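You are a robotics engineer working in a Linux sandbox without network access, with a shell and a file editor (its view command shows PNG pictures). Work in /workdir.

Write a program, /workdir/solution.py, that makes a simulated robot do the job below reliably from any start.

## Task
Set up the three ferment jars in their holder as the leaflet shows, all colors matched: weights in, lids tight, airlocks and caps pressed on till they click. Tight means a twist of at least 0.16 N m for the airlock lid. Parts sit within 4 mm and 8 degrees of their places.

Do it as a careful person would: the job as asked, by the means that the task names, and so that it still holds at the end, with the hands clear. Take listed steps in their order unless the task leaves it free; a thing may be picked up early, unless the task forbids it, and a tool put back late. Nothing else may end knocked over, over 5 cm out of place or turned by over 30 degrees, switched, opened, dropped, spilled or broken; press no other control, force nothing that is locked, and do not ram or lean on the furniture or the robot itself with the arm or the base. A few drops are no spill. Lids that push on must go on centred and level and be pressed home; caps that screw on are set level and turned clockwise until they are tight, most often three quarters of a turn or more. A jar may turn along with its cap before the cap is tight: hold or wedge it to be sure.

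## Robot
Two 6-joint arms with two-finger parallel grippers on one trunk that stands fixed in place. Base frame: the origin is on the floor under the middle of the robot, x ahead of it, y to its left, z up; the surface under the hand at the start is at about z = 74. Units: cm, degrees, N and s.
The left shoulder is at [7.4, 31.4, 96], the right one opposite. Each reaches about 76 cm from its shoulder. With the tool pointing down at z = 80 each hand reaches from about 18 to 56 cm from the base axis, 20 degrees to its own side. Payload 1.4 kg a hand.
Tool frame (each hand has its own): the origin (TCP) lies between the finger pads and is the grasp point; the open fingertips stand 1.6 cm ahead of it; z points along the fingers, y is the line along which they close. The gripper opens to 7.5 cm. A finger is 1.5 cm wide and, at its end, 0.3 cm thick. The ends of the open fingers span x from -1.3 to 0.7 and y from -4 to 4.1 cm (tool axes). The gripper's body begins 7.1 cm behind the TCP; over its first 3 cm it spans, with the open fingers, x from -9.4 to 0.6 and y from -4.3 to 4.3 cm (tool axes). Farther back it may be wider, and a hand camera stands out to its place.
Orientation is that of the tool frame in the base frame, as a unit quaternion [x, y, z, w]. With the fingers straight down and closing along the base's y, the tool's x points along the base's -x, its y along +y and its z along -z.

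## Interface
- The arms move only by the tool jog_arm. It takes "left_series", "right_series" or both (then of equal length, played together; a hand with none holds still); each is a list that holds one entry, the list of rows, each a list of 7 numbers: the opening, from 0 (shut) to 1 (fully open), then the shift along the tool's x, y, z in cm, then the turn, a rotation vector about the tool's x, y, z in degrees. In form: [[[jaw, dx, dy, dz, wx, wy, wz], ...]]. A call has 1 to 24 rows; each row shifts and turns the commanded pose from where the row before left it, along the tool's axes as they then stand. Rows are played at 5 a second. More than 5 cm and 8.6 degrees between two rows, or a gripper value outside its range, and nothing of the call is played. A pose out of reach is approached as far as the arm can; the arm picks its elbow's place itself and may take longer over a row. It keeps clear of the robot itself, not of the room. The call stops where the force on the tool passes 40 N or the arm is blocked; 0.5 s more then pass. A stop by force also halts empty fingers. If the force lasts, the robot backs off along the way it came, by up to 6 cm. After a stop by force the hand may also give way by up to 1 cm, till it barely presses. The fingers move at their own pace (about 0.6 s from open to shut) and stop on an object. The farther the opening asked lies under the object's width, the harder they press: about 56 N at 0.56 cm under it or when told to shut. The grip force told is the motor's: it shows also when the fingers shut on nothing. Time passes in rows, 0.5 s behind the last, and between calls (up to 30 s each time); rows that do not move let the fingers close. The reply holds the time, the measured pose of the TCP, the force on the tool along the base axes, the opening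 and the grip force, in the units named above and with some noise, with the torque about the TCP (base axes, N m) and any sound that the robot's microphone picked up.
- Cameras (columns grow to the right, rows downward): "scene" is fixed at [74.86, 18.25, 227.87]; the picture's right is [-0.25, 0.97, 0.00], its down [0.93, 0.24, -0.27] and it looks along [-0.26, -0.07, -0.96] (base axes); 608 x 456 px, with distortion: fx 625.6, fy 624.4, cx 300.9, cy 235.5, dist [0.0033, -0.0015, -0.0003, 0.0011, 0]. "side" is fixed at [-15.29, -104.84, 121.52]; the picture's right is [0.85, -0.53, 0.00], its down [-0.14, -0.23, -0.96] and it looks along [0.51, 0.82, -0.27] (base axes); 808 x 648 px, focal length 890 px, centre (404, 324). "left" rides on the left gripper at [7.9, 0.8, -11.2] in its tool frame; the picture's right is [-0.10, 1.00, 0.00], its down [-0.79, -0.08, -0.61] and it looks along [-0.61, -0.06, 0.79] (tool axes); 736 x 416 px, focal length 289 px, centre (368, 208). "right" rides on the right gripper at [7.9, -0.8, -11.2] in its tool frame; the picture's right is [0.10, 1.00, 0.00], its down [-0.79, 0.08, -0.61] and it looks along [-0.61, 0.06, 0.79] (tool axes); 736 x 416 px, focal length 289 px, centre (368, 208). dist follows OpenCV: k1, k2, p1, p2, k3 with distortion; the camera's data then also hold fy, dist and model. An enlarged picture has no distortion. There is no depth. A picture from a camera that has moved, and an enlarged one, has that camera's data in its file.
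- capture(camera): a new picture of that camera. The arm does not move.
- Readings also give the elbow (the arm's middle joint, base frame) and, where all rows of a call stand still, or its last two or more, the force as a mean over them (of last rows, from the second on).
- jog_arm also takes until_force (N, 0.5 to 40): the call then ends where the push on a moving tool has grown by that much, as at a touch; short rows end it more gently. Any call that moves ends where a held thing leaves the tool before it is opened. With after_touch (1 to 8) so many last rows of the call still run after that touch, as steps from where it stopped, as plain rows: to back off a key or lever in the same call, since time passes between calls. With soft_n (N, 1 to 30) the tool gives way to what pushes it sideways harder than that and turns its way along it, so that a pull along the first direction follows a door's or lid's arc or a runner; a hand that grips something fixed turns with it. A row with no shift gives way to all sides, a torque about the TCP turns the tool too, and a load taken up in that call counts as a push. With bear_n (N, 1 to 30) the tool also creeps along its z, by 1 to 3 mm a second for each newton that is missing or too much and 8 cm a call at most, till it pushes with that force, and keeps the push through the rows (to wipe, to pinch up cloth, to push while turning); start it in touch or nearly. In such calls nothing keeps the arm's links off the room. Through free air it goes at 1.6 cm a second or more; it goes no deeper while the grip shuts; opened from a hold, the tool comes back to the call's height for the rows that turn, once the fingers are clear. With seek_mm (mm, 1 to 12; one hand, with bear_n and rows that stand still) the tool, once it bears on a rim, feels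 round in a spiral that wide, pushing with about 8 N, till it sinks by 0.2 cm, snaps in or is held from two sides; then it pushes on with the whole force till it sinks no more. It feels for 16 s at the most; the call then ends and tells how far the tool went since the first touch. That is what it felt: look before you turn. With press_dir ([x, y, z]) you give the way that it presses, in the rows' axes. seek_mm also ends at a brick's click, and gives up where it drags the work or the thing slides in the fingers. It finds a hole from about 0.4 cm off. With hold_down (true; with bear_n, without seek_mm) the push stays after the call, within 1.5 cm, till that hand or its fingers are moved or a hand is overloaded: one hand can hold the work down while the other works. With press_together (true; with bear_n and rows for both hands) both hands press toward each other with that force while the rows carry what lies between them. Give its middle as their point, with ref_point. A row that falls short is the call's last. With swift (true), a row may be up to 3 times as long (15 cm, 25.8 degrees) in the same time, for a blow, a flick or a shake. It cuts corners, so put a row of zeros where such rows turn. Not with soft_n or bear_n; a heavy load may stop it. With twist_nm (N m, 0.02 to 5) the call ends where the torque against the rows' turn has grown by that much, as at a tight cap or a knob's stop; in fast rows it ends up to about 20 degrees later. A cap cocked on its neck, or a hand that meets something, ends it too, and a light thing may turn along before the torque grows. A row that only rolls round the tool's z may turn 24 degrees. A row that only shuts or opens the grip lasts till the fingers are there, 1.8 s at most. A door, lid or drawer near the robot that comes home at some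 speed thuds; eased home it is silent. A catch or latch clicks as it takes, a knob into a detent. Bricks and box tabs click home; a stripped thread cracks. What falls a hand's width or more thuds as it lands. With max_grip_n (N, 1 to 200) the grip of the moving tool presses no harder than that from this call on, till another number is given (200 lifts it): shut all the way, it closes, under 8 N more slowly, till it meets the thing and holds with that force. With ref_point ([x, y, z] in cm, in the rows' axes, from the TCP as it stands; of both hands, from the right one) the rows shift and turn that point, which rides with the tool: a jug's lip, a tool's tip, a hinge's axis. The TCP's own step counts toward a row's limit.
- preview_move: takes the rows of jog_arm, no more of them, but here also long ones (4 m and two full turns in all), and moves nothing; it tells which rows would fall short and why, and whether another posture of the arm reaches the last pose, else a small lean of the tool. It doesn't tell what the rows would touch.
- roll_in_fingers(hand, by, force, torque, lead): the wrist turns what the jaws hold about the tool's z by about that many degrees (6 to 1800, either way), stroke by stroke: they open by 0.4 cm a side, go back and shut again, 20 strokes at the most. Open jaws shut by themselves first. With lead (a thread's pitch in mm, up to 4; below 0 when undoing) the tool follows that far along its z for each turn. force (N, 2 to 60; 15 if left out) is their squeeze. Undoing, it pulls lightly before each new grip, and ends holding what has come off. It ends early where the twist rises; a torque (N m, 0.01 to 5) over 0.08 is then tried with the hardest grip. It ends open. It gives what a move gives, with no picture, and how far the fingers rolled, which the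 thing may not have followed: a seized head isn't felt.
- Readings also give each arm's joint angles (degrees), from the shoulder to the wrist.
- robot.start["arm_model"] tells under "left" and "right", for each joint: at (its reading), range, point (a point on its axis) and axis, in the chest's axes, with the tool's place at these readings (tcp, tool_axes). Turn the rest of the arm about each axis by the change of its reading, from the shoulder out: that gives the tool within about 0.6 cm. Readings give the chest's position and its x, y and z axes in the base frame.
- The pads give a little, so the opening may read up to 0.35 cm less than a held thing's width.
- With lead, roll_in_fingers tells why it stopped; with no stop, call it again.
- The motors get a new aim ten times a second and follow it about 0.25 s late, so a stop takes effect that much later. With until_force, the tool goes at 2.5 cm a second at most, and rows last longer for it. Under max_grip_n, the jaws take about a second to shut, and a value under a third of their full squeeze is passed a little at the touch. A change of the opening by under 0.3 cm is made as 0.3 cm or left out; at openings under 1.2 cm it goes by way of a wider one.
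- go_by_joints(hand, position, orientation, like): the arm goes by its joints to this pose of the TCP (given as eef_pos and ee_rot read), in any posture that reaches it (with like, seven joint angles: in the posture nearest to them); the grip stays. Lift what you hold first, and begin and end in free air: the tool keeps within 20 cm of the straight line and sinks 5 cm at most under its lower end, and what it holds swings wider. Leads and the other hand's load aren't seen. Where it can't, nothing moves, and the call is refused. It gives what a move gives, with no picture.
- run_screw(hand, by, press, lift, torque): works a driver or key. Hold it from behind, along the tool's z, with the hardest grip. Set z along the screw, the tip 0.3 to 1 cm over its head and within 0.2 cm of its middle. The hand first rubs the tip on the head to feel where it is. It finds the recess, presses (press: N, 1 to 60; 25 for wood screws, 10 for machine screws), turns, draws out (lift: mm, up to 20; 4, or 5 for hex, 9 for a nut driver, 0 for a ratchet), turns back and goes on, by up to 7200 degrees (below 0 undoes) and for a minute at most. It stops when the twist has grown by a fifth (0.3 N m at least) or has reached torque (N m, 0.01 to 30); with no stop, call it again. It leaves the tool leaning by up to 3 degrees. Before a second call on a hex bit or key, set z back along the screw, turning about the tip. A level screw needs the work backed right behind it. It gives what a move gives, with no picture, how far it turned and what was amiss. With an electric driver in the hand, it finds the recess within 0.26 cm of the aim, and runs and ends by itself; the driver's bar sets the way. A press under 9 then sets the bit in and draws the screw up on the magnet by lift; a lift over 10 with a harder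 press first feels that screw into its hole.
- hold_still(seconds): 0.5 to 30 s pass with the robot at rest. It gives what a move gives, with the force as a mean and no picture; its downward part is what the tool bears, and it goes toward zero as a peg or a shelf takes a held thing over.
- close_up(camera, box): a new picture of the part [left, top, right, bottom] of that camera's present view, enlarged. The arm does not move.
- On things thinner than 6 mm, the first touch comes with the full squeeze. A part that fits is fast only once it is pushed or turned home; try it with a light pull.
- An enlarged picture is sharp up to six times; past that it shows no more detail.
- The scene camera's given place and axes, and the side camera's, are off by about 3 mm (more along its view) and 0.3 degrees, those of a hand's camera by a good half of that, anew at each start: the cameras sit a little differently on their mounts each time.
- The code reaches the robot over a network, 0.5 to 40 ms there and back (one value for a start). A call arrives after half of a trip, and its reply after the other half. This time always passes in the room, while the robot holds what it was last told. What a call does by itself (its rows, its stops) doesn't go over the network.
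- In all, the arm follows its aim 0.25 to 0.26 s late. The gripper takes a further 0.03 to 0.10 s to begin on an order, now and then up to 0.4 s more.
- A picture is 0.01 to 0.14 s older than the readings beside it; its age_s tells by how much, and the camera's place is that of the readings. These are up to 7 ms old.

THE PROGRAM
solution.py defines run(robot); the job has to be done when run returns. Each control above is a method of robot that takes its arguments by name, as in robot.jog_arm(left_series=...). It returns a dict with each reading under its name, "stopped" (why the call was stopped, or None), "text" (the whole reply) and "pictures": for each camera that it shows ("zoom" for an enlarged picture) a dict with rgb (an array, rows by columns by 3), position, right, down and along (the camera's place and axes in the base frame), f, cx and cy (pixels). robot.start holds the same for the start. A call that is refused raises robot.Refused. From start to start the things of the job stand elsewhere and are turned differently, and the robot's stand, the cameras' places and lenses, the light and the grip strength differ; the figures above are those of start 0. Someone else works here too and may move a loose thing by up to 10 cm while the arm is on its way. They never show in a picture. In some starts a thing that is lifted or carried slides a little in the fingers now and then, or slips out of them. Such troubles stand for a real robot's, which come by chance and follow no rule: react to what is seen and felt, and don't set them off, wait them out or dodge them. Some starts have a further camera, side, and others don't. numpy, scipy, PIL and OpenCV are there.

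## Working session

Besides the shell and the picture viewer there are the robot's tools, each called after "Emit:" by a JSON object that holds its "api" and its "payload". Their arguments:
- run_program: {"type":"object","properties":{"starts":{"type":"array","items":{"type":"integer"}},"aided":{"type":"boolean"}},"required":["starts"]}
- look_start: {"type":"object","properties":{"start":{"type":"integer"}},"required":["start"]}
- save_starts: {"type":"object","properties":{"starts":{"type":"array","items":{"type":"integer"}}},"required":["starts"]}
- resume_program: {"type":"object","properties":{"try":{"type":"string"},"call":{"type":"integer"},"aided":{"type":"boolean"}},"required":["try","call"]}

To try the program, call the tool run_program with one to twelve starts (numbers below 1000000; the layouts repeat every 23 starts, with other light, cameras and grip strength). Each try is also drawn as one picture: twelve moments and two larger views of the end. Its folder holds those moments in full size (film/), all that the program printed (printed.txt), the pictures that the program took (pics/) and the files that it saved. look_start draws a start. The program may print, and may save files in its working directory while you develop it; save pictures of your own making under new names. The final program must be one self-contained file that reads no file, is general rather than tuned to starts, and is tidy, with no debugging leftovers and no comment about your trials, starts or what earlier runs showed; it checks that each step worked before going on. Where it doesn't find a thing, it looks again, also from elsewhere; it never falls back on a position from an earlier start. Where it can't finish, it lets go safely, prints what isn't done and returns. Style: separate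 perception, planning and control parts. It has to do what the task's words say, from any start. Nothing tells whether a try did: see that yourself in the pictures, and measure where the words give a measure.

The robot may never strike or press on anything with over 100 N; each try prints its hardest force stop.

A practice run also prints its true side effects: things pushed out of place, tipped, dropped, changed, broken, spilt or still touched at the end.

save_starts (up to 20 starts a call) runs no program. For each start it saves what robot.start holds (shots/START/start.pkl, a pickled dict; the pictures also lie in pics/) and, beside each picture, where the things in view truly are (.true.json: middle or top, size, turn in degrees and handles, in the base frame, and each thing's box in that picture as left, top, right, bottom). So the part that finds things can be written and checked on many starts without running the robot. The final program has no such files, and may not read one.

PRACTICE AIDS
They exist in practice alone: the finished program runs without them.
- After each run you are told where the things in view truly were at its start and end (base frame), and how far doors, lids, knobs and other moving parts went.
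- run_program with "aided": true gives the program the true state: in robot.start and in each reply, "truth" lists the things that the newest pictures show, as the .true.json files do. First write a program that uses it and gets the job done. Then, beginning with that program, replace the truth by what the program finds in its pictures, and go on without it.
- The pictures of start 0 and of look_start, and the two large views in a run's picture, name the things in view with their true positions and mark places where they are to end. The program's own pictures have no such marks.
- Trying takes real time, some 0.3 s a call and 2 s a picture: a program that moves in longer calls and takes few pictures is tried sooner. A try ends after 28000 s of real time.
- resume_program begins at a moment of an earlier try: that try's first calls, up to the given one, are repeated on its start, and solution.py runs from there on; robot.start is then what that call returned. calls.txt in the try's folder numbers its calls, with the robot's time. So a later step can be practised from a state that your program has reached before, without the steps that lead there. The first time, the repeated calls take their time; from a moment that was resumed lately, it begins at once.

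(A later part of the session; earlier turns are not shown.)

Emit:
{"api": "run_program", "payload": {"starts": [100,101,102,103,104,105,106,107,108,109], "aided": true}}

```text
start 100: the program ran to its end; ended at 350 s after 227 calls; force stops 0; side effects: none; picture: runs/021_start100/film.png
truly, at the start (base frame, cm): jar holder middle [51.5, 3.8, 74.9], turned -166.0 degrees; cabbage ferment jar middle [54.5, 29.5, 80.2], turned -90.0 degrees; pickling weight middle [38.0, 37.4, 76.0], turned -62.0 degrees; beet ferment jar middle [61.5, 20.4, 79.8], turned -10.0 degrees; pickling weight middle [53.1, 19.8, 76.2], turned -178.0 degrees; carrot ferment jar middle [61.0, 38.6, 79.9], turned -82.0 degrees; pickling weight middle [45.3, 27.7, 76.2], turned -169.0 degrees; airlock lid middle [50.8, -40.7, 76.1], turned -99.0 degrees; airlock middle [63.1, -20.0, 75.6], turned 22.0 degrees; airlock cap middle [39.7, -31.7, 75.5], turned -172.0 degrees; airlock lid middle [48.7, -21.2, 76.1], turned 90.0 degrees; airlock middle [56.8, -33.5, 76.4], turned 101.0 degrees; airlock cap middle [41.8, -40.2, 75.5], turned 75.0 degrees; airlock lid middle [48.7, -30.2, 76.1], turned 90.0 degrees; airlock middle [61.9, -44.8, 75.6], turned -40.0 degrees; airlock cap middle [41.5, -24.5, 75.5], turned -97.0 degrees
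truly, at the end (base frame, cm): jar holder middle [51.5, 3.8, 74.9], turned -166.0 degrees; cabbage ferment jar middle [54.5, 29.5, 80.2], turned -90.0 degrees; pickling weight middle [38.0, 37.4, 76.0], turned -62.0 degrees; beet ferment jar middle [51.8, 2.6, 79.8], turned 12.0 degrees; pickling weight middle [53.1, 19.8, 76.2], turned -178.0 degrees; carrot ferment jar middle [61.0, 38.6, 79.9], turned -82.0 degrees; pickling weight middle [45.3, 27.7, 76.2], turned -169.0 degrees; airlock lid middle [50.8, -40.7, 76.1], turned -99.0 degrees; airlock middle [63.1, -20.0, 75.6], turned 22.0 degrees; airlock cap middle [39.7, -31.7, 75.5], turned -172.0 degrees; airlock lid middle [51.8, 2.6, 85.2], turned 20.0 degrees; airlock middle [28.6, -10.3, 75.6], turned -150.0 degrees; airlock cap middle [41.8, -40.2, 75.5], turned 75.0 degrees; airlock lid middle [48.7, -30.2, 76.1], turned 90.0 degrees; airlock middle [61.9, -44.8, 75.6], turned -40.0 degrees; airlock cap middle [41.5, -24.5, 75.5], turned -97.0 degrees
purple airlock: the right arm was held up
purple airlock: stopped in row 1 (right hand): the arm was blocked (arm near the robot's body); the commanded pose is now the measured one
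purple airlock: the right arm was held up
purple airlock: the right arm was held up
purple airlock: the right arm was held up
purple airlock: stopped in row 1 (right hand): the arm was blocked (arm near the robot's body); the commanded pose is now the measured one
purple airlock: the right arm was held up
Giving up the purple airlock could not be fitted
Not done: green jar, orange jar, weight, weight, weight, green lid, orange lid, green airlock, purple airlock, orange airlock, green cap, purple cap, orange cap.

start 101: the program ran to its end; ended at 594 s after 415 calls; force stops 0; side effects: none; picture: runs/021_start101/film.png
truly, at the start (base frame, cm): jar holder middle [54.8, 18.0, 74.9], turned 14.0 degrees; cabbage ferment jar middle [59.5, 44.5, 80.2], turned -90.0 degrees; pickling weight middle [43.4, 49.9, 76.1], turned -14.0 degrees; beet ferment jar middle [66.8, 34.3, 79.8], turned 5.0 degrees; pickling weight middle [45.2, 42.3, 76.2], turned -6.0 degrees; carrot ferment jar middle [62.8, 55.6, 80.2], turned -27.0 degrees; pickling weight middle [44.7, 32.3, 76.2], turned -103.0 degrees; airlock lid middle [53.6, -27.2, 76.1], turned 88.0 degrees; airlock middle [62.3, -2.3, 75.6], turned -176.0 degrees; airlock cap middle [44.7, -17.6, 75.5], turned 145.0 degrees; airlock lid middle [53.4, -5.8, 76.1], turned 91.0 degrees; airlock middle [61.3, -14.3, 76.4], turned 70.0 degrees; airlock cap middle [45.6, -27.0, 75.5], turned 88.0 degrees; airlock lid middle [53.9, -18.2, 76.1], turned 88.0 degrees; airlock middle [61.6, -27.5, 78.7], turned 88.0 degrees; airlock cap middle [44.2, -7.7, 75.5], turned -54.0 degrees
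truly, at the end (base frame, cm): jar holder middle [55.0, 18.0, 74.9], turned 13.0 degrees; cabbage ferment jar middle [59.5, 44.5, 80.2], turned -90.0 degrees; pickling weight middle [43.4, 49.9, 76.1], turned -14.0 degrees; beet ferment jar middle [66.8, 34.3, 79.8], turned 5.0 degrees; pickling weight middle [45.2, 42.3, 76.2], turned -6.0 degrees; carrot ferment jar middle [64.2, 21.3, 79.8], turned -77.0 degrees; pickling weight middle [44.7, 32.3, 76.2], turned -103.0 degrees; airlock lid middle [53.6, -27.2, 76.1], turned 88.0 degrees; airlock middle [62.3, -2.3, 75.6], turned -176.0 degrees; airlock cap middle [44.7, -17.6, 75.5], turned 145.0 degrees; airlock lid middle [53.4, -5.8, 76.1], turned 91.0 degrees; airlock middle [61.3, -14.3, 76.4], turned 70.0 degrees; airlock cap middle [45.6, -27.0, 75.5], turned 88.0 degrees; airlock lid middle [64.2, 21.3, 85.2], turned -75.0 degrees; airlock middle [64.2, 21.3, 88.8], turned 110.0 degrees; airlock cap middle [64.2, 21.3, 92.1], turned 22.0 degrees
orange cap: the orange cap is not yet home
orange cap: the orange cap is not yet home
orange cap: the orange cap is not yet home
orange cap: the orange cap is not yet home
orange cap: the orange cap is not yet home
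orange cap: the orange cap is not yet home
orange cap: no hand can get hold of the orange cap
orange cap: no hand can get hold of the orange cap
Giving up the orange cap could not be fitted
Not done: green jar, purple jar, weight, weight, weight, green lid, purple lid, green airlock, purple airlock, green cap, purple cap, orange cap.

start 102: the program crashed; ended at 504 s after 313 calls; force stops 0; side effects: none; picture: runs/021_start102/film.png
truly, at the start (base frame, cm): jar holder middle [41.7, 0.0, 74.9], turned 94.0 degrees; cabbage ferment jar middle [51.9, 31.4, 80.2], turned -10.0 degrees; pickling weight middle [40.5, 38.4, 76.2], turned 126.0 degrees; beet ferment jar middle [57.8, 19.2, 80.2], turned 168.0 degrees; pickling weight middle [38.8, 28.4, 76.2], turned 37.0 degrees; carrot ferment jar middle [60.5, 39.7, 80.0], turned -154.0 degrees; pickling weight middle [45.8, 19.1, 76.2], turned -9.0 degrees; airlock lid middle [45.2, -39.2, 76.1], turned 89.0 degrees; airlock middle [66.5, -25.1, 75.6], turned 174.0 degrees; airlock cap middle [39.3, -25.0, 75.5], turned -52.0 degrees; airlock lid middle [47.0, -23.7, 76.1], turned 78.0 degrees; airlock middle [65.5, -32.3, 75.6], turned 179.0 degrees; airlock cap middle [38.6, -40.2, 75.5], turned 0.0 degrees; airlock lid middle [51.7, -31.7, 76.1], turned 90.0 degrees; airlock middle [50.5, -40.4, 76.4], turned 178.0 degrees; airlock cap middle [58.8, -18.8, 75.3], turned 78.0 degrees
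truly, at the end (base frame, cm): jar holder middle [41.7, 0.1, 74.9], turned 95.0 degrees; cabbage ferment jar middle [41.3, -9.5, 79.8], turned -86.0 degrees; pickling weight middle [40.5, 38.4, 76.2], turned 126.0 degrees; beet ferment jar middle [57.8, 19.2, 80.2], turned 168.0 degrees; pickling weight middle [38.8, 28.4, 76.2], turned 37.0 degrees; carrot ferment jar middle [60.5, 39.7, 80.0], turned -154.0 degrees; pickling weight middle [45.8, 19.1, 76.2], turned -9.0 degrees; airlock lid middle [41.3, -9.5, 85.2], turned 10.0 degrees; airlock middle [41.3, -9.5, 88.8], turned 96.0 degrees; airlock cap middle [41.3, -9.5, 92.1], turned -77.0 degrees; airlock lid middle [47.0, -23.7, 76.1], turned 78.0 degrees; airlock middle [65.2, -32.5, 75.6], turned 179.0 degrees; airlock cap middle [38.6, -40.2, 75.5], turned -1.0 degrees; airlock lid middle [51.7, -31.7, 76.1], turned 90.0 degrees; airlock middle [50.4, -40.4, 76.4], turned 178.0 degrees; airlock cap middle [58.8, -18.8, 75.3], turned 78.0 degrees
range cap.
Traceback (most recent call last):
  File "/workdir/exp_full.py", line 48, in run
    try: job.work()
         ~~~~~~~~^^
  File "/workdir/exp_one.py", line 4, in work
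    p=self.world.parts[kind][START%3]; self.find([self.world.holder,p]); self.fit(p)
                                                                         ~~~~~~~~^^^
  File "/workdir/exp_full.py", line 42, in fit_
    G['on']=True; checkpoint(self,str(part)); _fit(self,part)
                                              ~~~~^^^^^^^^^^^
  File "/workdir/lib.py", line 2386, in fit
    self.advance(part)
    ~~~~~~~~~~~~^^^^^^
  File "/workdir/lib.py", line 2366, in advance
    skills.fasten(part)
    ~~~~~~~~~~~~~^^^^^^
  File "/workdir/lib.py", line 2268, in fasten
    start = self.take_hold(arm, part, hold.grip, hold.T, squeeze)
  File "/workdir/exp_full.py", line 35, in g
    log(show(self,*a,**k)); return f(self,*a,**k)
                                   ~^^^^^^^^^^^^^
  File "/workdir/lib.py", line 2055, in take_hold
    self.make_room_for(arm)
    ~~~~~~~~~~~~~~~~~~^^^^^
  File "/workdir/lib.py", line 2034, in make_room_for
    self.park(self.other(arm))
    ~~~~~~~~~^^^^^^^^^^^^^^^^^
  File "/workdir/lib.py", line 2023, in park
    self.go(arm, goal)
    ~~~~~~~^^^^^^^^^^^
  File "/workdir/lib.py", line 2018, in go
    arm.travel(route)
    ~~~~~~~~~~^^^^^^^
  File "/workdir/lib.py", line 1910, in travel
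    self.follow(np.array([np.interp(at, along, joint) for joint in path.T]).T)
    ~~~~~~~~~~~^^^^^^^^^^^^^^^^^^^^^^^^^^^^^^^^^^^^^^^^^^^^^^^^^^^^^^^^^^^^^^^
  File "/workdir/lib.py", line 1891, in follow
    self.play([self.q])
    ~~~~~~~~~^^^^^^^^^^
  File "/workdir/lib.py", line 1869, in play
    self.read(self.robot.jog_arm(**{f'{self.name}_series': [rows[first:first + 24]]}, **options))
              ~~~~~~~~~~~~~~~~~~^^^^^^^^^^^^^^^^^^^^^^^^^^^^^^^^^^^^^^^^^^^^^^^^^^^^^^^^^^^^^^^^
  File "/workdir/devkit.py", line 16, in call
    r=f(**k); G['calls']+=1; G['clock']=r.get('clock',G['clock']); G['reply']=r
Refused: row 8 steps farther than a row can; nothing moved

start 103: the program ran to its end; ended at 650 s after 453 calls; force stops 1, the hardest at 40 N; side effects: none; picture: runs/021_start103/film.png
truly, at the start (base frame, cm): jar holder middle [46.4, 13.5, 74.9], turned 11.0 degrees; cabbage ferment jar middle [59.7, 44.3, 80.2], turned -92.0 degrees; pickling weight middle [43.7, 53.3, 76.1], turned 104.0 degrees; beet ferment jar middle [50.2, 34.0, 80.2], turned -1.0 degrees; pickling weight middle [48.7, 44.7, 76.2], turned 88.0 degrees; carrot ferment jar middle [57.6, 54.5, 80.2], turned 133.0 degrees; pickling weight middle [42.8, 32.4, 76.0], turned -21.0 degrees; airlock lid middle [54.0, -25.5, 76.1], turned 90.0 degrees; airlock middle [71.5, -11.9, 75.6], turned 162.0 degrees; airlock cap middle [43.9, -13.1, 75.5], turned -167.0 degrees; airlock lid middle [54.0, -7.5, 76.1], turned 90.0 degrees; airlock middle [62.0, -20.4, 76.4], turned 82.0 degrees; airlock cap middle [46.0, -25.5, 75.5], turned 90.0 degrees; airlock lid middle [54.0, -16.5, 76.1], turned 90.0 degrees; airlock middle [62.0, -25.5, 78.7], turned 90.0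 degrees; airlock cap middle [43.8, -6.6, 75.5], turned -36.0 degrees
truly, at the end (base frame, cm): jar holder middle [46.1, 13.9, 74.9], turned 11.0 degrees; cabbage ferment jar middle [59.7, 44.3, 80.2], turned -92.0 degrees; pickling weight middle [43.7, 53.3, 76.1], turned 104.0 degrees; beet ferment jar middle [34.6, 26.7, 79.4], turned 72.0 degrees; pickling weight middle [48.7, 44.7, 76.2], turned 88.0 degrees; carrot ferment jar middle [57.6, 54.5, 80.2], turned 133.0 degrees; pickling weight middle [42.8, 32.4, 76.0], turned -21.0 degrees; airlock lid middle [52.6, -24.1, 76.1], turned 73.0 degrees; airlock middle [71.5, -11.9, 75.6], turned 162.0 degrees; airlock cap middle [44.6, -13.1, 75.5], turned -167.0 degrees; airlock lid middle [34.6, 26.7, 84.8], turned -11.0 degrees; airlock middle [90.3, 43.1, 75.6], turned 60.0 degrees; airlock cap middle [34.6, 26.7, 91.7], turned -138.0 degrees; airlock lid middle [54.7, -16.5, 76.1], turned 90.0 degrees; airlock middle [34.6, 26.7, 88.4], turned -157.0 degrees; airlock cap middle [44.6, -6.6, 75.5], turned -36.0 degrees
purple airlock: stopped in row 24 (right hand): the held thing left the tool; the commanded pose is now the measured one
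purple cap: the fingers closed to 0.0 cm on the purple cap
purple cap: the fingers closed to 0.1 cm on the purple cap
purple cap: the purple cap is not yet home
purple cap: the purple cap is not yet home
purple cap: the purple cap is not yet home
purple cap: the purple cap is not yet home
purple cap: the purple cap is 0.6 cm beside its seat, -0.1 above it and leans by 2 degrees
purple cap: the holder has moved
Giving up the purple cap could not be fitted
Not done: green jar, orange jar, weight, weight, weight, green lid, orange lid, green airlock, orange airlock, green cap, purple cap, orange cap.

start 104: the program ran to its end; ended at 505 s after 336 calls; force stops 0; side effects: none; picture: runs/021_start104/film.png
truly, at the start (base frame, cm): jar holder middle [47.7, 2.1, 74.9], turned -8.0 degrees; cabbage ferment jar middle [51.3, 40.5, 80.2], turned 116.0 degrees; pickling weight middle [46.9, 53.3, 76.0], turned -143.0 degrees; beet ferment jar middle [61.2, 28.9, 80.2], turned -138.0 degrees; pickling weight middle [66.3, 40.9, 75.4], turned 12.0 degrees; carrot ferment jar middle [57.9, 51.9, 80.2], turned -133.0 degrees; pickling weight middle [51.2, 31.1, 76.2], turned -178.0 degrees; airlock lid middle [54.0, -30.5, 76.1], turned 90.0 degrees; airlock middle [60.7, -16.4, 76.4], turned -121.0 degrees; airlock cap middle [45.5, -17.8, 75.5], turned 108.0 degrees; airlock lid middle [54.0, -12.5, 76.1], turned 90.0 degrees; airlock middle [71.9, -23.1, 75.6], turned 178.0 degrees; airlock cap middle [46.3, -32.2, 75.5], turned -154.0 degrees; airlock lid middle [54.0, -21.5, 76.1], turned 90.0 degrees; airlock middle [62.0, -30.5, 78.7], turned 90.0 degrees; airlock cap middle [45.9, -9.6, 75.5], turned -56.0 degrees
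truly, at the end (base frame, cm): jar holder middle [47.8, 2.0, 74.9], turned -8.0 degrees; cabbage ferment jar middle [51.3, 40.5, 80.2], turned 116.0 degrees; pickling weight middle [46.9, 53.3, 76.0], turned -143.0 degrees; beet ferment jar middle [61.2, 28.9, 80.2], turned -138.0 degrees; pickling weight middle [66.3, 40.9, 75.4], turned 12.0 degrees; carrot ferment jar middle [57.6, 1.8, 79.8], turned 172.0 degrees; pickling weight middle [51.2, 31.1, 76.2], turned -178.0 degrees; airlock lid middle [53.9, -30.5, 76.1], turned 90.0 degrees; airlock middle [60.6, -16.4, 76.4], turned -121.0 degrees; airlock cap middle [45.5, -17.8, 75.5], turned 108.0 degrees; airlock lid middle [54.0, -12.5, 76.1], turned 90.0 degrees; airlock middle [71.9, -23.1, 75.6], turned 178.0 degrees; airlock cap middle [46.2, -32.2, 75.5], turned -154.0 degrees; airlock lid middle [57.6, 1.8, 85.2], turned -68.0 degrees; airlock middle [57.6, 1.8, 88.8], turned 124.0 degrees; airlock cap middle [57.6, 1.8, 92.1], turned -51.0 degrees
orange cap: the orange cap is not yet home
orange cap: the orange cap is not yet home
orange cap: the orange cap is not yet home
orange cap: the fingers closed to 0.0 cm on the orange cap
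orange cap: the orange cap is not yet home
orange cap: the orange cap is not yet home
orange cap: no hand can get hold of the orange cap
orange cap: no hand can get hold of the orange cap
Giving up the orange cap could not be fitted
Not done: green jar, purple jar, weight, weight, weight, green lid, purple lid, green airlock, purple airlock, green cap, purple cap, orange cap.

start 105: the program crashed; ended at 501 s after 321 calls; force stops 0; side effects: none; picture: runs/021_start105/film.png
truly, at the start (base frame, cm): jar holder middle [51.1, 1.5, 74.9], turned 19.0 degrees; cabbage ferment jar middle [53.9, 32.6, 80.2], turned -97.0 degrees; pickling weight middle [40.6, 42.3, 76.2], turned 132.0 degrees; beet ferment jar middle [56.9, 23.4, 80.2], turned 88.0 degrees; pickling weight middle [43.0, 34.0, 76.2], turned 83.0 degrees; carrot ferment jar middle [50.9, 44.3, 80.2], turned -163.0 degrees; pickling weight middle [39.0, 26.1, 76.2], turned 150.0 degrees; airlock lid middle [48.9, -36.1, 76.1], turned 86.0 degrees; airlock middle [61.7, -3.9, 75.6], turned 79.0 degrees; airlock cap middle [41.5, -23.3, 75.5], turned 177.0 degrees; airlock lid middle [50.2, -18.1, 76.1], turned 86.0 degrees; airlock middle [56.5, -23.5, 76.4], turned 80.0 degrees; airlock cap middle [39.1, -31.4, 75.5], turned -164.0 degrees; airlock lid middle [49.6, -27.1, 76.1], turned 86.0 degrees; airlock middle [56.6, -32.8, 76.7], turned 123.0 degrees; airlock cap middle [42.2, -17.6, 75.5], turned 86.0 degrees
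truly, at the end (base frame, cm): jar holder middle [51.0, 1.5, 74.9], turned 18.0 degrees; cabbage ferment jar middle [41.5, -0.3, 79.8], turned -163.0 degrees; pickling weight middle [40.6, 42.3, 76.2], turned 132.0 degrees; beet ferment jar middle [56.9, 23.4, 80.2], turned 88.0 degrees; pickling weight middle [43.0, 34.0, 76.2], turned 83.0 degrees; carrot ferment jar middle [50.9, 44.3, 80.2], turned -163.0 degrees; pickling weight middle [39.0, 26.1, 76.2], turned 150.0 degrees; airlock lid middle [41.5, -0.3, 85.2], turned -76.0 degrees; airlock middle [41.5, -0.3, 88.8], turned -174.0 degrees; airlock cap middle [41.5, -0.3, 92.1], turned 122.0 degrees; airlock lid middle [50.2, -18.1, 76.1], turned 86.0 degrees; airlock middle [56.6, -23.2, 76.4], turned 73.0 degrees; airlock cap middle [39.1, -31.4, 75.5], turned -164.0 degrees; airlock lid middle [49.6, -27.1, 76.1], turned 86.0 degrees; airlock middle [56.6, -32.8, 76.7], turned 135.0 degrees; airlock cap middle [42.2, -17.6, 75.5], turned 86.0 degrees
^^^^^^^^^^^^^^^^^^^^^^^^^^^^^^^^^^^^^^^^^^^^^^^^^^^^^^^^^^^^
  File "/workdir/lib.py", line 1891, in follow
    self.play([self.q])
    ~~~~~~~~~^^^^^^^^^^
  File "/workdir/lib.py", line 1869, in play
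    self.read(self.robot.jog_arm(**{f'{self.name}_series': [rows[first:first + 24]]}, **options))
              ~~~~~~~~~~~~~~~~~~^^^^^^^^^^^^^^^^^^^^^^^^^^^^^^^^^^^^^^^^^^^^^^^^^^^^^^^^^^^^^^^^
  File "/workdir/devkit.py", line 16, in call
    r=f(**k); G['calls']+=1; G['clock']=r.get('clock',G['clock']); G['reply']=r
           ~~~~~~~~~~~~^^
Refused: row 9 steps farther than a row can; nothing moved

During handling of the above exception, another exception occurred:

Traceback (most recent call last):
  File "/workdir/exp_full.py", line 51, in run
    finally: job.finish()
             ~~~~~~~~~~^^
  File "/workdir/lib.py", line 2408, in finish
    self.skills.park_free_hands()
    ~~~~~~~~~~~~~~~~~~~~~~~~~~~^^
  File "/workdir/lib.py", line 2030, in park_free_hands
    self.park(arm)
    ~~~~~~~~~^^^^^
  File "/workdir/lib.py", line 2023, in park
    self.go(arm, goal)
    ~~~~~~~^^^^^^^^^^^
  File "/workdir/lib.py", line 2018, in go
    arm.travel(route)
    ~~~~~~~~~~^^^^^^^
  File "/workdir/lib.py", line 1910, in travel
    self.follow(np.array([np.interp(at, along, joint) for joint in path.T]).T)
    ~~~~~~~~~~~^^^^^^^^^^^^^^^^^^^^^^^^^^^^^^^^^^^^^^^^^^^^^^^^^^^^^^^^^^^^^^^
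  File "/workdir/lib.py", line 1891, in follow
    self.play([self.q])
    ~~~~~~~~~^^^^^^^^^^
  File "/workdir/lib.py", line 1869, in play
    self.read(self.robot.jog_arm(**{f'{self.name}_series': [rows[first:first + 24]]}, **options))
              ~~~~~~~~~~~~~~~~~~^^^^^^^^^^^^^^^^^^^^^^^^^^^^^^^^^^^^^^^^^^^^^^^^^^^^^^^^^^^^^^^^
  File "/workdir/devkit.py", line 16, in call
    r=f(**k); G['calls']+=1; G['clock']=r.get('clock',G['clock']); G['reply']=r
Refused: row 7 steps farther than a row can; nothing moved

start 106: the program ran to its end; ended at 617 s after 372 calls; force stops 0; side effects: none; picture: runs/021_start106/film.png
truly, at the start (base frame, cm): jar holder middle [53.0, 20.6, 74.9], turned 4.0 degrees; cabbage ferment jar middle [53.6, 45.0, 80.2], turned -89.0 degrees; pickling weight middle [41.2, 56.0, 76.2], turned -40.0 degrees; beet ferment jar middle [60.1, 34.5, 79.9], turned -117.0 degrees; pickling weight middle [43.5, 46.5, 76.2], turned -24.0 degrees; carrot ferment jar middle [54.9, 55.6, 80.2], turned 83.0 degrees; pickling weight middle [38.8, 36.7, 76.2], turned 45.0 degrees; airlock lid middle [47.4, -27.3, 76.1], turned -97.0 degrees; airlock middle [60.5, -3.7, 76.3], turned 64.0 degrees; airlock cap middle [41.0, -16.5, 75.5], turned 90.0 degrees; airlock lid middle [49.2, -3.1, 76.0], turned 27.0 degrees; airlock middle [56.5, -21.9, 76.4], turned -107.0 degrees; airlock cap middle [39.8, -22.7, 75.5], turned 42.0 degrees; airlock lid middle [48.0, -16.0, 76.1], turned 169.0 degrees; airlock middle [57.0, -25.5, 78.7], turned 90.0 degrees; airlock cap middle [38.5, -6.7, 75.5], turned 61.0 degrees
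truly, at the end (base frame, cm): jar holder middle [52.9, 20.6, 74.9], turned 4.0 degrees; cabbage ferment jar middle [53.6, 45.0, 80.2], turned -89.0 degrees; pickling weight middle [41.2, 56.0, 76.2], turned -40.0 degrees; beet ferment jar middle [52.9, 21.8, 79.8], turned -85.0 degrees; pickling weight middle [43.5, 46.5, 76.2], turned -24.0 degrees; carrot ferment jar middle [54.9, 55.6, 80.2], turned 83.0 degrees; pickling weight middle [38.8, 36.7, 76.2], turned 45.0 degrees; airlock lid middle [47.4, -27.3, 76.1], turned -97.0 degrees; airlock middle [60.5, -3.7, 76.3], turned 65.0 degrees; airlock cap middle [41.0, -16.5, 75.5], turned 90.0 degrees; airlock lid middle [52.9, 21.8, 85.2], turned -144.0 degrees; airlock middle [52.9, 21.8, 88.8], turned -139.0 degrees; airlock cap middle [52.9, 21.8, 92.1], turned 77.0 degrees; airlock lid middle [48.0, -16.0, 76.1], turned 169.0 degrees; airlock middle [57.0, -25.5, 78.7], turned 90.0 degrees; airlock cap middle [38.5, -6.7, 75.5], turned 61.0 degrees
purple cap: the purple cap is not yet home
purple cap: the purple cap is not yet home
purple cap: the purple cap is not yet home
purple cap: the purple cap is not yet home
purple cap: the purple cap is not yet home
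purple cap: the purple cap is not yet home
purple cap: the purple cap is not yet home
purple cap: the purple cap is not yet home
Giving up the purple cap could not be fitted
Not done: green jar, orange jar, weight, weight, weight, green lid, orange lid, green airlock, orange airlock, green cap, purple cap, orange cap.

start 107: the program ran to its end; ended at 631 s after 392 calls; force stops 0; side effects: none; picture: runs/021_start107/film.png
truly, at the start (base frame, cm): jar holder middle [47.4, 18.8, 74.9], turned -5.0 degrees; cabbage ferment jar middle [61.2, 43.7, 79.9], turned -170.0 degrees; pickling weight middle [39.8, 58.2, 76.1], turned -105.0 degrees; beet ferment jar middle [59.4, 29.4, 79.8], turned 12.0 degrees; pickling weight middle [40.4, 46.6, 76.2], turned -4.0 degrees; carrot ferment jar middle [47.6, 51.3, 80.2], turned -10.0 degrees; pickling weight middle [50.1, 33.1, 76.2], turned -89.0 degrees; airlock lid middle [49.0, -25.5, 76.1], turned 90.0 degrees; airlock middle [57.0, -10.8, 76.4], turned 87.0 degrees; airlock cap middle [41.0, -16.5, 75.5], turned 90.0 degrees; airlock lid middle [53.6, -4.0, 76.1], turned -21.0 degrees; airlock middle [57.0, -16.5, 78.7], turned 90.0 degrees; airlock cap middle [41.0, -25.5, 75.5], turned 90.0 degrees; airlock lid middle [49.0, -16.5, 76.1], turned 90.0 degrees; airlock middle [57.0, -25.5, 78.7], turned 90.0 degrees; airlock cap middle [41.0, -7.5, 75.5], turned 90.0 degrees
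truly, at the end (base frame, cm): jar holder middle [47.6, 18.8, 74.9], turned -5.0 degrees; cabbage ferment jar middle [61.2, 43.7, 79.9], turned -170.0 degrees; pickling weight middle [39.8, 58.3, 76.1], turned -105.0 degrees; beet ferment jar middle [59.4, 29.4, 79.8], turned 12.0 degrees; pickling weight middle [40.4, 46.6, 76.2], turned -4.0 degrees; carrot ferment jar middle [57.4, 19.3, 79.8], turned -95.0 degrees; pickling weight middle [50.1, 33.1, 76.2], turned -89.0 degrees; airlock lid middle [49.0, -25.5, 76.1], turned 90.0 degrees; airlock middle [57.0, -10.7, 76.4], turned 80.0 degrees; airlock cap middle [41.0, -16.5, 75.5], turned 90.0 degrees; airlock lid middle [53.6, -4.0, 76.1], turned -21.0 degrees; airlock middle [57.0, -16.5, 78.7], turned 90.0 degrees; airlock cap middle [41.0, -25.5, 75.5], turned 90.0 degrees; airlock lid middle [57.4, 19.3, 85.2], turned -81.0 degrees; airlock middle [57.4, 19.3, 88.8], turned 103.0 degrees; airlock cap middle [57.4, 19.3, 92.1], turned 146.0 degrees
orange airlock: the orange airlock is not yet home
orange cap: the orange cap is not yet home
orange cap: the orange cap is not yet home
orange cap: the orange cap is not yet home
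orange cap: the orange cap is not yet home
orange cap: the orange cap is not yet home
orange cap: the orange cap is not yet home
orange cap: the orange cap is not yet home
orange cap: the orange cap is not yet home
Giving up the orange cap could not be fitted
Not done: green jar, purple jar, weight, weight, weight, green lid, purple lid, green airlock, purple airlock, green cap, purple cap, orange cap.

start 108: the program ran to its end; ended at 614 s after 412 calls; force stops 0; side effects: none; picture: runs/021_start108/film.png
truly, at the start (base frame, cm): jar holder middle [48.1, 15.5, 74.9], turned -173.0 degrees; cabbage ferment jar middle [61.9, 43.9, 79.8], turned 14.0 degrees; pickling weight middle [58.5, 56.7, 76.2], turned -93.0 degrees; beet ferment jar middle [56.1, 35.2, 80.2], turned 71.0 degrees; pickling weight middle [42.7, 40.8, 76.2], turned 160.0 degrees; carrot ferment jar middle [50.8, 52.2, 80.2], turned -3.0 degrees; pickling weight middle [44.8, 32.8, 76.2], turned 85.0 degrees; airlock lid middle [49.0, -25.5, 76.1], turned 90.0 degrees; airlock middle [57.5, -11.3, 76.4], turned -68.0 degrees; airlock cap middle [58.1, -2.9, 75.3], turned -138.0 degrees; airlock lid middle [49.0, -7.5, 76.1], turned 90.0 degrees; airlock middle [57.0, -16.5, 78.7], turned 90.0 degrees; airlock cap middle [39.6, -27.4, 75.5], turned -97.0 degrees; airlock lid middle [49.0, -16.5, 76.1], turned 90.0 degrees; airlock middle [57.0, -25.5, 78.7], turned 90.0 degrees; airlock cap middle [40.4, -10.5, 75.5], turned 123.0 degrees
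truly, at the end (base frame, cm): jar holder middle [47.0, 15.7, 74.9], turned -173.0 degrees; cabbage ferment jar middle [56.7, 15.5, 79.8], turned 7.0 degrees; pickling weight middle [58.5, 56.7, 76.2], turned -93.0 degrees; beet ferment jar middle [56.1, 35.2, 80.2], turned 71.0 degrees; pickling weight middle [42.7, 40.8, 76.2], turned 160.0 degrees; carrot ferment jar middle [50.8, 52.2, 80.2], turned -3.0 degrees; pickling weight middle [44.8, 32.8, 76.2], turned 85.0 degrees; airlock lid middle [56.7, 15.5, 85.2], turned -56.0 degrees; airlock middle [56.7, 15.5, 88.8], turned 63.0 degrees; airlock cap middle [56.7, 15.5, 92.1], turned -98.0 degrees; airlock lid middle [49.0, -7.5, 76.1], turned 90.0 degrees; airlock middle [57.0, -16.5, 78.7], turned 90.0 degrees; airlock cap middle [39.6, -27.4, 75.5], turned -97.0 degrees; airlock lid middle [49.0, -16.5, 76.1], turned 90.0 degrees; airlock middle [57.0, -25.5, 78.7], turned 90.0 degrees; airlock cap middle [40.4, -10.5, 75.5], turned 123.0 degrees
green cap: the green cap is not yet home
green cap: the green cap is not yet home
green cap: the green cap is not yet home
green cap: the green cap is not yet home
green cap: the holder has moved
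green cap: the green cap is not yet home
green cap: the green cap is not yet home
green cap: the green cap is not yet home
Giving up the green cap could not be fitted
Not done: purple jar, orange jar, weight, weight, weight, purple lid, orange lid, purple airlock, orange airlock, green cap, purple cap, orange cap.

start 109: the program ran to its end; ended at 604 s after 382 calls; force stops 0; side effects: none; picture: runs/021_start109/film.png
truly, at the start (base frame, cm): jar holder middle [41.2, 6.5, 74.9], turned 8.0 degrees; cabbage ferment jar middle [59.8, 40.4, 79.9], turned -8.0 degrees; pickling weight middle [47.0, 46.6, 76.2], turned 49.0 degrees; beet ferment jar middle [57.0, 32.0, 80.2], turned 65.0 degrees; pickling weight middle [43.7, 35.6, 76.2], turned 98.0 degrees; carrot ferment jar middle [57.9, 53.6, 79.9], turned -157.0 degrees; pickling weight middle [40.7, 26.0, 76.1], turned 18.0 degrees; airlock lid middle [52.0, -32.1, 76.1], turned -75.0 degrees; airlock middle [66.6, -15.7, 75.6], turned 157.0 degrees; airlock cap middle [41.0, -21.5, 75.5], turned 90.0 degrees; airlock lid middle [49.0, -12.5, 76.1], turned 90.0 degrees; airlock middle [57.0, -21.5, 78.7], turned 90.0 degrees; airlock cap middle [39.9, -27.4, 75.5], turned 146.0 degrees; airlock lid middle [49.0, -21.5, 76.1], turned 90.0 degrees; airlock middle [58.9, -27.4, 76.4], turned 72.0 degrees; airlock cap middle [40.7, -14.4, 75.5], turned 39.0 degrees
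truly, at the end (base frame, cm): jar holder middle [41.3, 6.5, 74.9], turned 8.0 degrees; cabbage ferment jar middle [59.8, 40.4, 79.9], turned -8.0 degrees; pickling weight middle [47.0, 46.6, 76.2], turned 49.0 degrees; beet ferment jar middle [41.2, 7.6, 79.8], turned 7.0 degrees; pickling weight middle [43.7, 35.6, 76.2], turned 98.0 degrees; carrot ferment jar middle [57.9, 53.6, 79.9], turned -157.0 degrees; pickling weight middle [40.7, 26.0, 76.1], turned 18.0 degrees; airlock lid middle [52.0, -32.1, 76.1], turned -75.0 degrees; airlock middle [66.6, -15.7, 75.6], turned 157.0 degrees; airlock cap middle [41.0, -21.5, 75.5], turned 90.0 degrees; airlock lid middle [41.2, 7.6, 85.2], turned -51.0 degrees; airlock middle [41.2, 7.6, 88.8], turned 138.0 degrees; airlock cap middle [41.2, 7.6, 92.1], turned 98.0 degrees; airlock lid middle [49.0, -21.5, 76.1], turned 90.0 degrees; airlock middle [58.8, -27.4, 76.4], turned 72.0 degrees; airlock cap middle [40.7, -14.4, 75.5], turned 39.0 degrees
purple cap: the purple cap is not yet home
purple cap: the purple cap is not yet home
purple cap: the purple cap is not yet home
purple cap: the purple cap is not yet home
purple cap: the purple cap is not yet home
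purple cap: the purple cap is not yet home
purple cap: the purple cap is not yet home
purple cap: the purple cap is not yet home
Giving up the purple cap could not be fitted
Not done: green jar, orange jar, weight, weight, weight, green lid, orange lid, green airlock, orange airlock, green cap, purple cap, orange cap.
```

```bash
cd /workdir; for d in runs/021_*; do echo $d; ./L $(basename $d) 0 9999 | grep -E "PRINT|ODD.*(force|left the|blocked)|Trace|Error" | cut -c1-140 | head -8; done
```

```text
runs/021_start100
[172 286s] PRINT purple airlock: the right arm was held up
[183 298s] ODD jog_arm {'stopped': 'stopped in row 1 (right hand): the arm was blocked (arm near the robot'}
[183 298s] PRINT purple airlock: stopped in row 1 (right hand): the arm was blocked (arm near the robot's body); the commanded pose is now t
[189 304s] PRINT purple airlock: the right arm was held up
[197 313s] PRINT purple airlock: the right arm was held up
[205 323s] PRINT purple airlock: the right arm was held up
[213 330s] ODD jog_arm {'stopped': 'stopped in row 1 (right hand): the arm was blocked (arm near the robot'}
[213 330s] PRINT purple airlock: stopped in row 1 (right hand): the arm was blocked (arm near the robot's body); the commanded pose is now t
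runs/021_start101
[306 412s] PRINT orange cap: the orange cap is not yet home
[321 438s] ODD jog_arm {'stopped': 'stopped in row 9 (left hand): the arm was blocked; the commanded pose '}
[329 447s] PRINT orange cap: the orange cap is not yet home
[344 472s] ODD jog_arm {'stopped': 'stopped in row 8 (left hand): the arm was blocked; the commanded pose '}
[352 482s] PRINT orange cap: the orange cap is not yet home
[364 505s] ODD jog_arm {'stopped': 'stopped in row 9 (left hand): the arm was blocked; the commanded pose '}
[372 515s] PRINT orange cap: the orange cap is not yet home
[383 537s] ODD jog_arm {'stopped': 'stopped in row 10 (left hand): the arm was blocked; the commanded pose'}
runs/021_start102
[243 370s] PRINT green cap: the green cap is not yet home
[265 412s] PRINT green cap: the green cap is not yet home
[286 449s] PRINT green cap: the green cap is not yet home
[308 488s] PRINT green cap: the green cap is not yet home
[310 494s] Traceback (most recent call last):
[312 504s] PRINT Not done: purple jar, orange jar, weight, weight, weight, purple lid, orange lid, purple airlock, orange airlock, green cap
runs/021_start103
[150 242s] ODD jog_arm {'stopped': 'stopped in row 24 (right hand): the held thing left the tool; the comm', 'heard': 'thud'}
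[150 242s] PRINT purple airlock: stopped in row 24 (right hand): the held thing left the tool; the commanded pose is now the measured one
[237 368s] PRINT purple cap: the fingers closed to 0.0 cm on the purple cap
[250 384s] PRINT purple cap: the fingers closed to 0.1 cm on the purple cap
[337 461s] PRINT purple cap: the purple cap is not yet home
[354 493s] ODD jog_arm {'stopped': 'stopped in row 10 (left hand): the arm was blocked; the commanded pose'}
[362 502s] PRINT purple cap: the purple cap is not yet home
[378 530s] ODD jog_arm {'stopped': 'stopped in row 8 (left hand): the arm was blocked; the commanded pose '}
runs/021_start104
[237 337s] PRINT orange cap: the orange cap is not yet home
[249 360s] ODD jog_arm {'stopped': 'stopped in row 9 (left hand): the arm was blocked; the commanded pose '}
[257 369s] PRINT orange cap: the orange cap is not yet home
[271 393s] ODD jog_arm {'stopped': 'stopped in row 10 (left hand): the arm was blocked; the commanded pose'}
[279 402s] PRINT orange cap: the orange cap is not yet home
[289 418s] PRINT orange cap: the fingers closed to 0.0 cm on the orange cap
[314 458s] PRINT orange cap: the orange cap is not yet home
[334 494s] PRINT orange cap: the orange cap is not yet home
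runs/021_start105
[215 329s] PRINT green cap: the green cap is not yet home
[230 356s] ODD jog_arm {'stopped': 'stopped in row 8 (right hand): the arm was blocked; the commanded pose'}
[238 366s] PRINT green cap: the green cap is not yet home
[262 405s] PRINT green cap: the green cap is not yet home
[283 441s] PRINT green cap: the green cap is not yet home
[297 472s] ODD jog_arm {'stopped': 'stopped in row 7 (right hand): the arm was blocked; the commanded pose'}
[311 492s] PRINT green cap: the green cap is not yet home
[313 496s] PRINT green cap: the left arm was held up
runs/021_start106
[224 357s] PRINT purple cap: the purple cap is not yet home
[236 384s] ODD jog_arm {'stopped': 'stopped in row 10 (left hand): the arm was blocked; the commanded pose'}
[244 393s] PRINT purple cap: the purple cap is not yet home
[260 422s] ODD jog_arm {'stopped': 'stopped in row 7 (left hand): the arm was blocked; the commanded pose '}
[268 431s] PRINT purple cap: the purple cap is not yet home
[280 457s] ODD jog_arm {'stopped': 'stopped in row 7 (left hand): the arm was blocked; the commanded pose '}
[288 466s] PRINT purple cap: the purple cap is not yet home
[300 492s] ODD jog_arm {'stopped': 'stopped in row 8 (left hand): the arm was blocked; the commanded pose '}
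runs/021_start107
[178 283s] PRINT orange airlock: the orange airlock is not yet home
[241 373s] PRINT orange cap: the orange cap is not yet home
[254 400s] ODD jog_arm {'stopped': 'stopped in row 8 (left hand): the arm was blocked; the commanded pose '}
[262 410s] PRINT orange cap: the orange cap is not yet home
[277 436s] ODD jog_arm {'stopped': 'stopped in row 8 (left hand): the arm was blocked; the commanded pose '}
[285 445s] PRINT orange cap: the orange cap is not yet home
[298 470s] ODD jog_arm {'stopped': 'stopped in row 9 (left hand): the arm was blocked; the commanded pose '}
[306 480s] PRINT orange cap: the orange cap is not yet home
runs/021_start108
[261 360s] PRINT green cap: the green cap is not yet home
[277 388s] ODD jog_arm {'stopped': 'stopped in row 8 (left hand): the arm was blocked; the commanded pose '}
[285 398s] PRINT green cap: the green cap is not yet home
[300 424s] ODD jog_arm {'stopped': 'stopped in row 9 (left hand): the arm was blocked; the commanded pose '}
[308 434s] PRINT green cap: the green cap is not yet home
[323 460s] ODD jog_arm {'stopped': 'stopped in row 8 (left hand): the arm was blocked; the commanded pose '}
[331 470s] PRINT green cap: the green cap is not yet home
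[334 478s] PRINT green cap: the holder has moved
runs/021_start109
[223 314s] PRINT purple cap: the purple cap is not yet home
[246 354s] PRINT purple cap: the purple cap is not yet home
[269 395s] PRINT purple cap: the purple cap is not yet home
[291 435s] PRINT purple cap: the purple cap is not yet home
[315 476s] PRINT purple cap: the purple cap is not yet home
[335 512s] PRINT purple cap: the purple cap is not yet home
[358 554s] PRINT purple cap: the purple cap is not yet home
[380 593s] PRINT purple cap: the purple cap is not yet home
```

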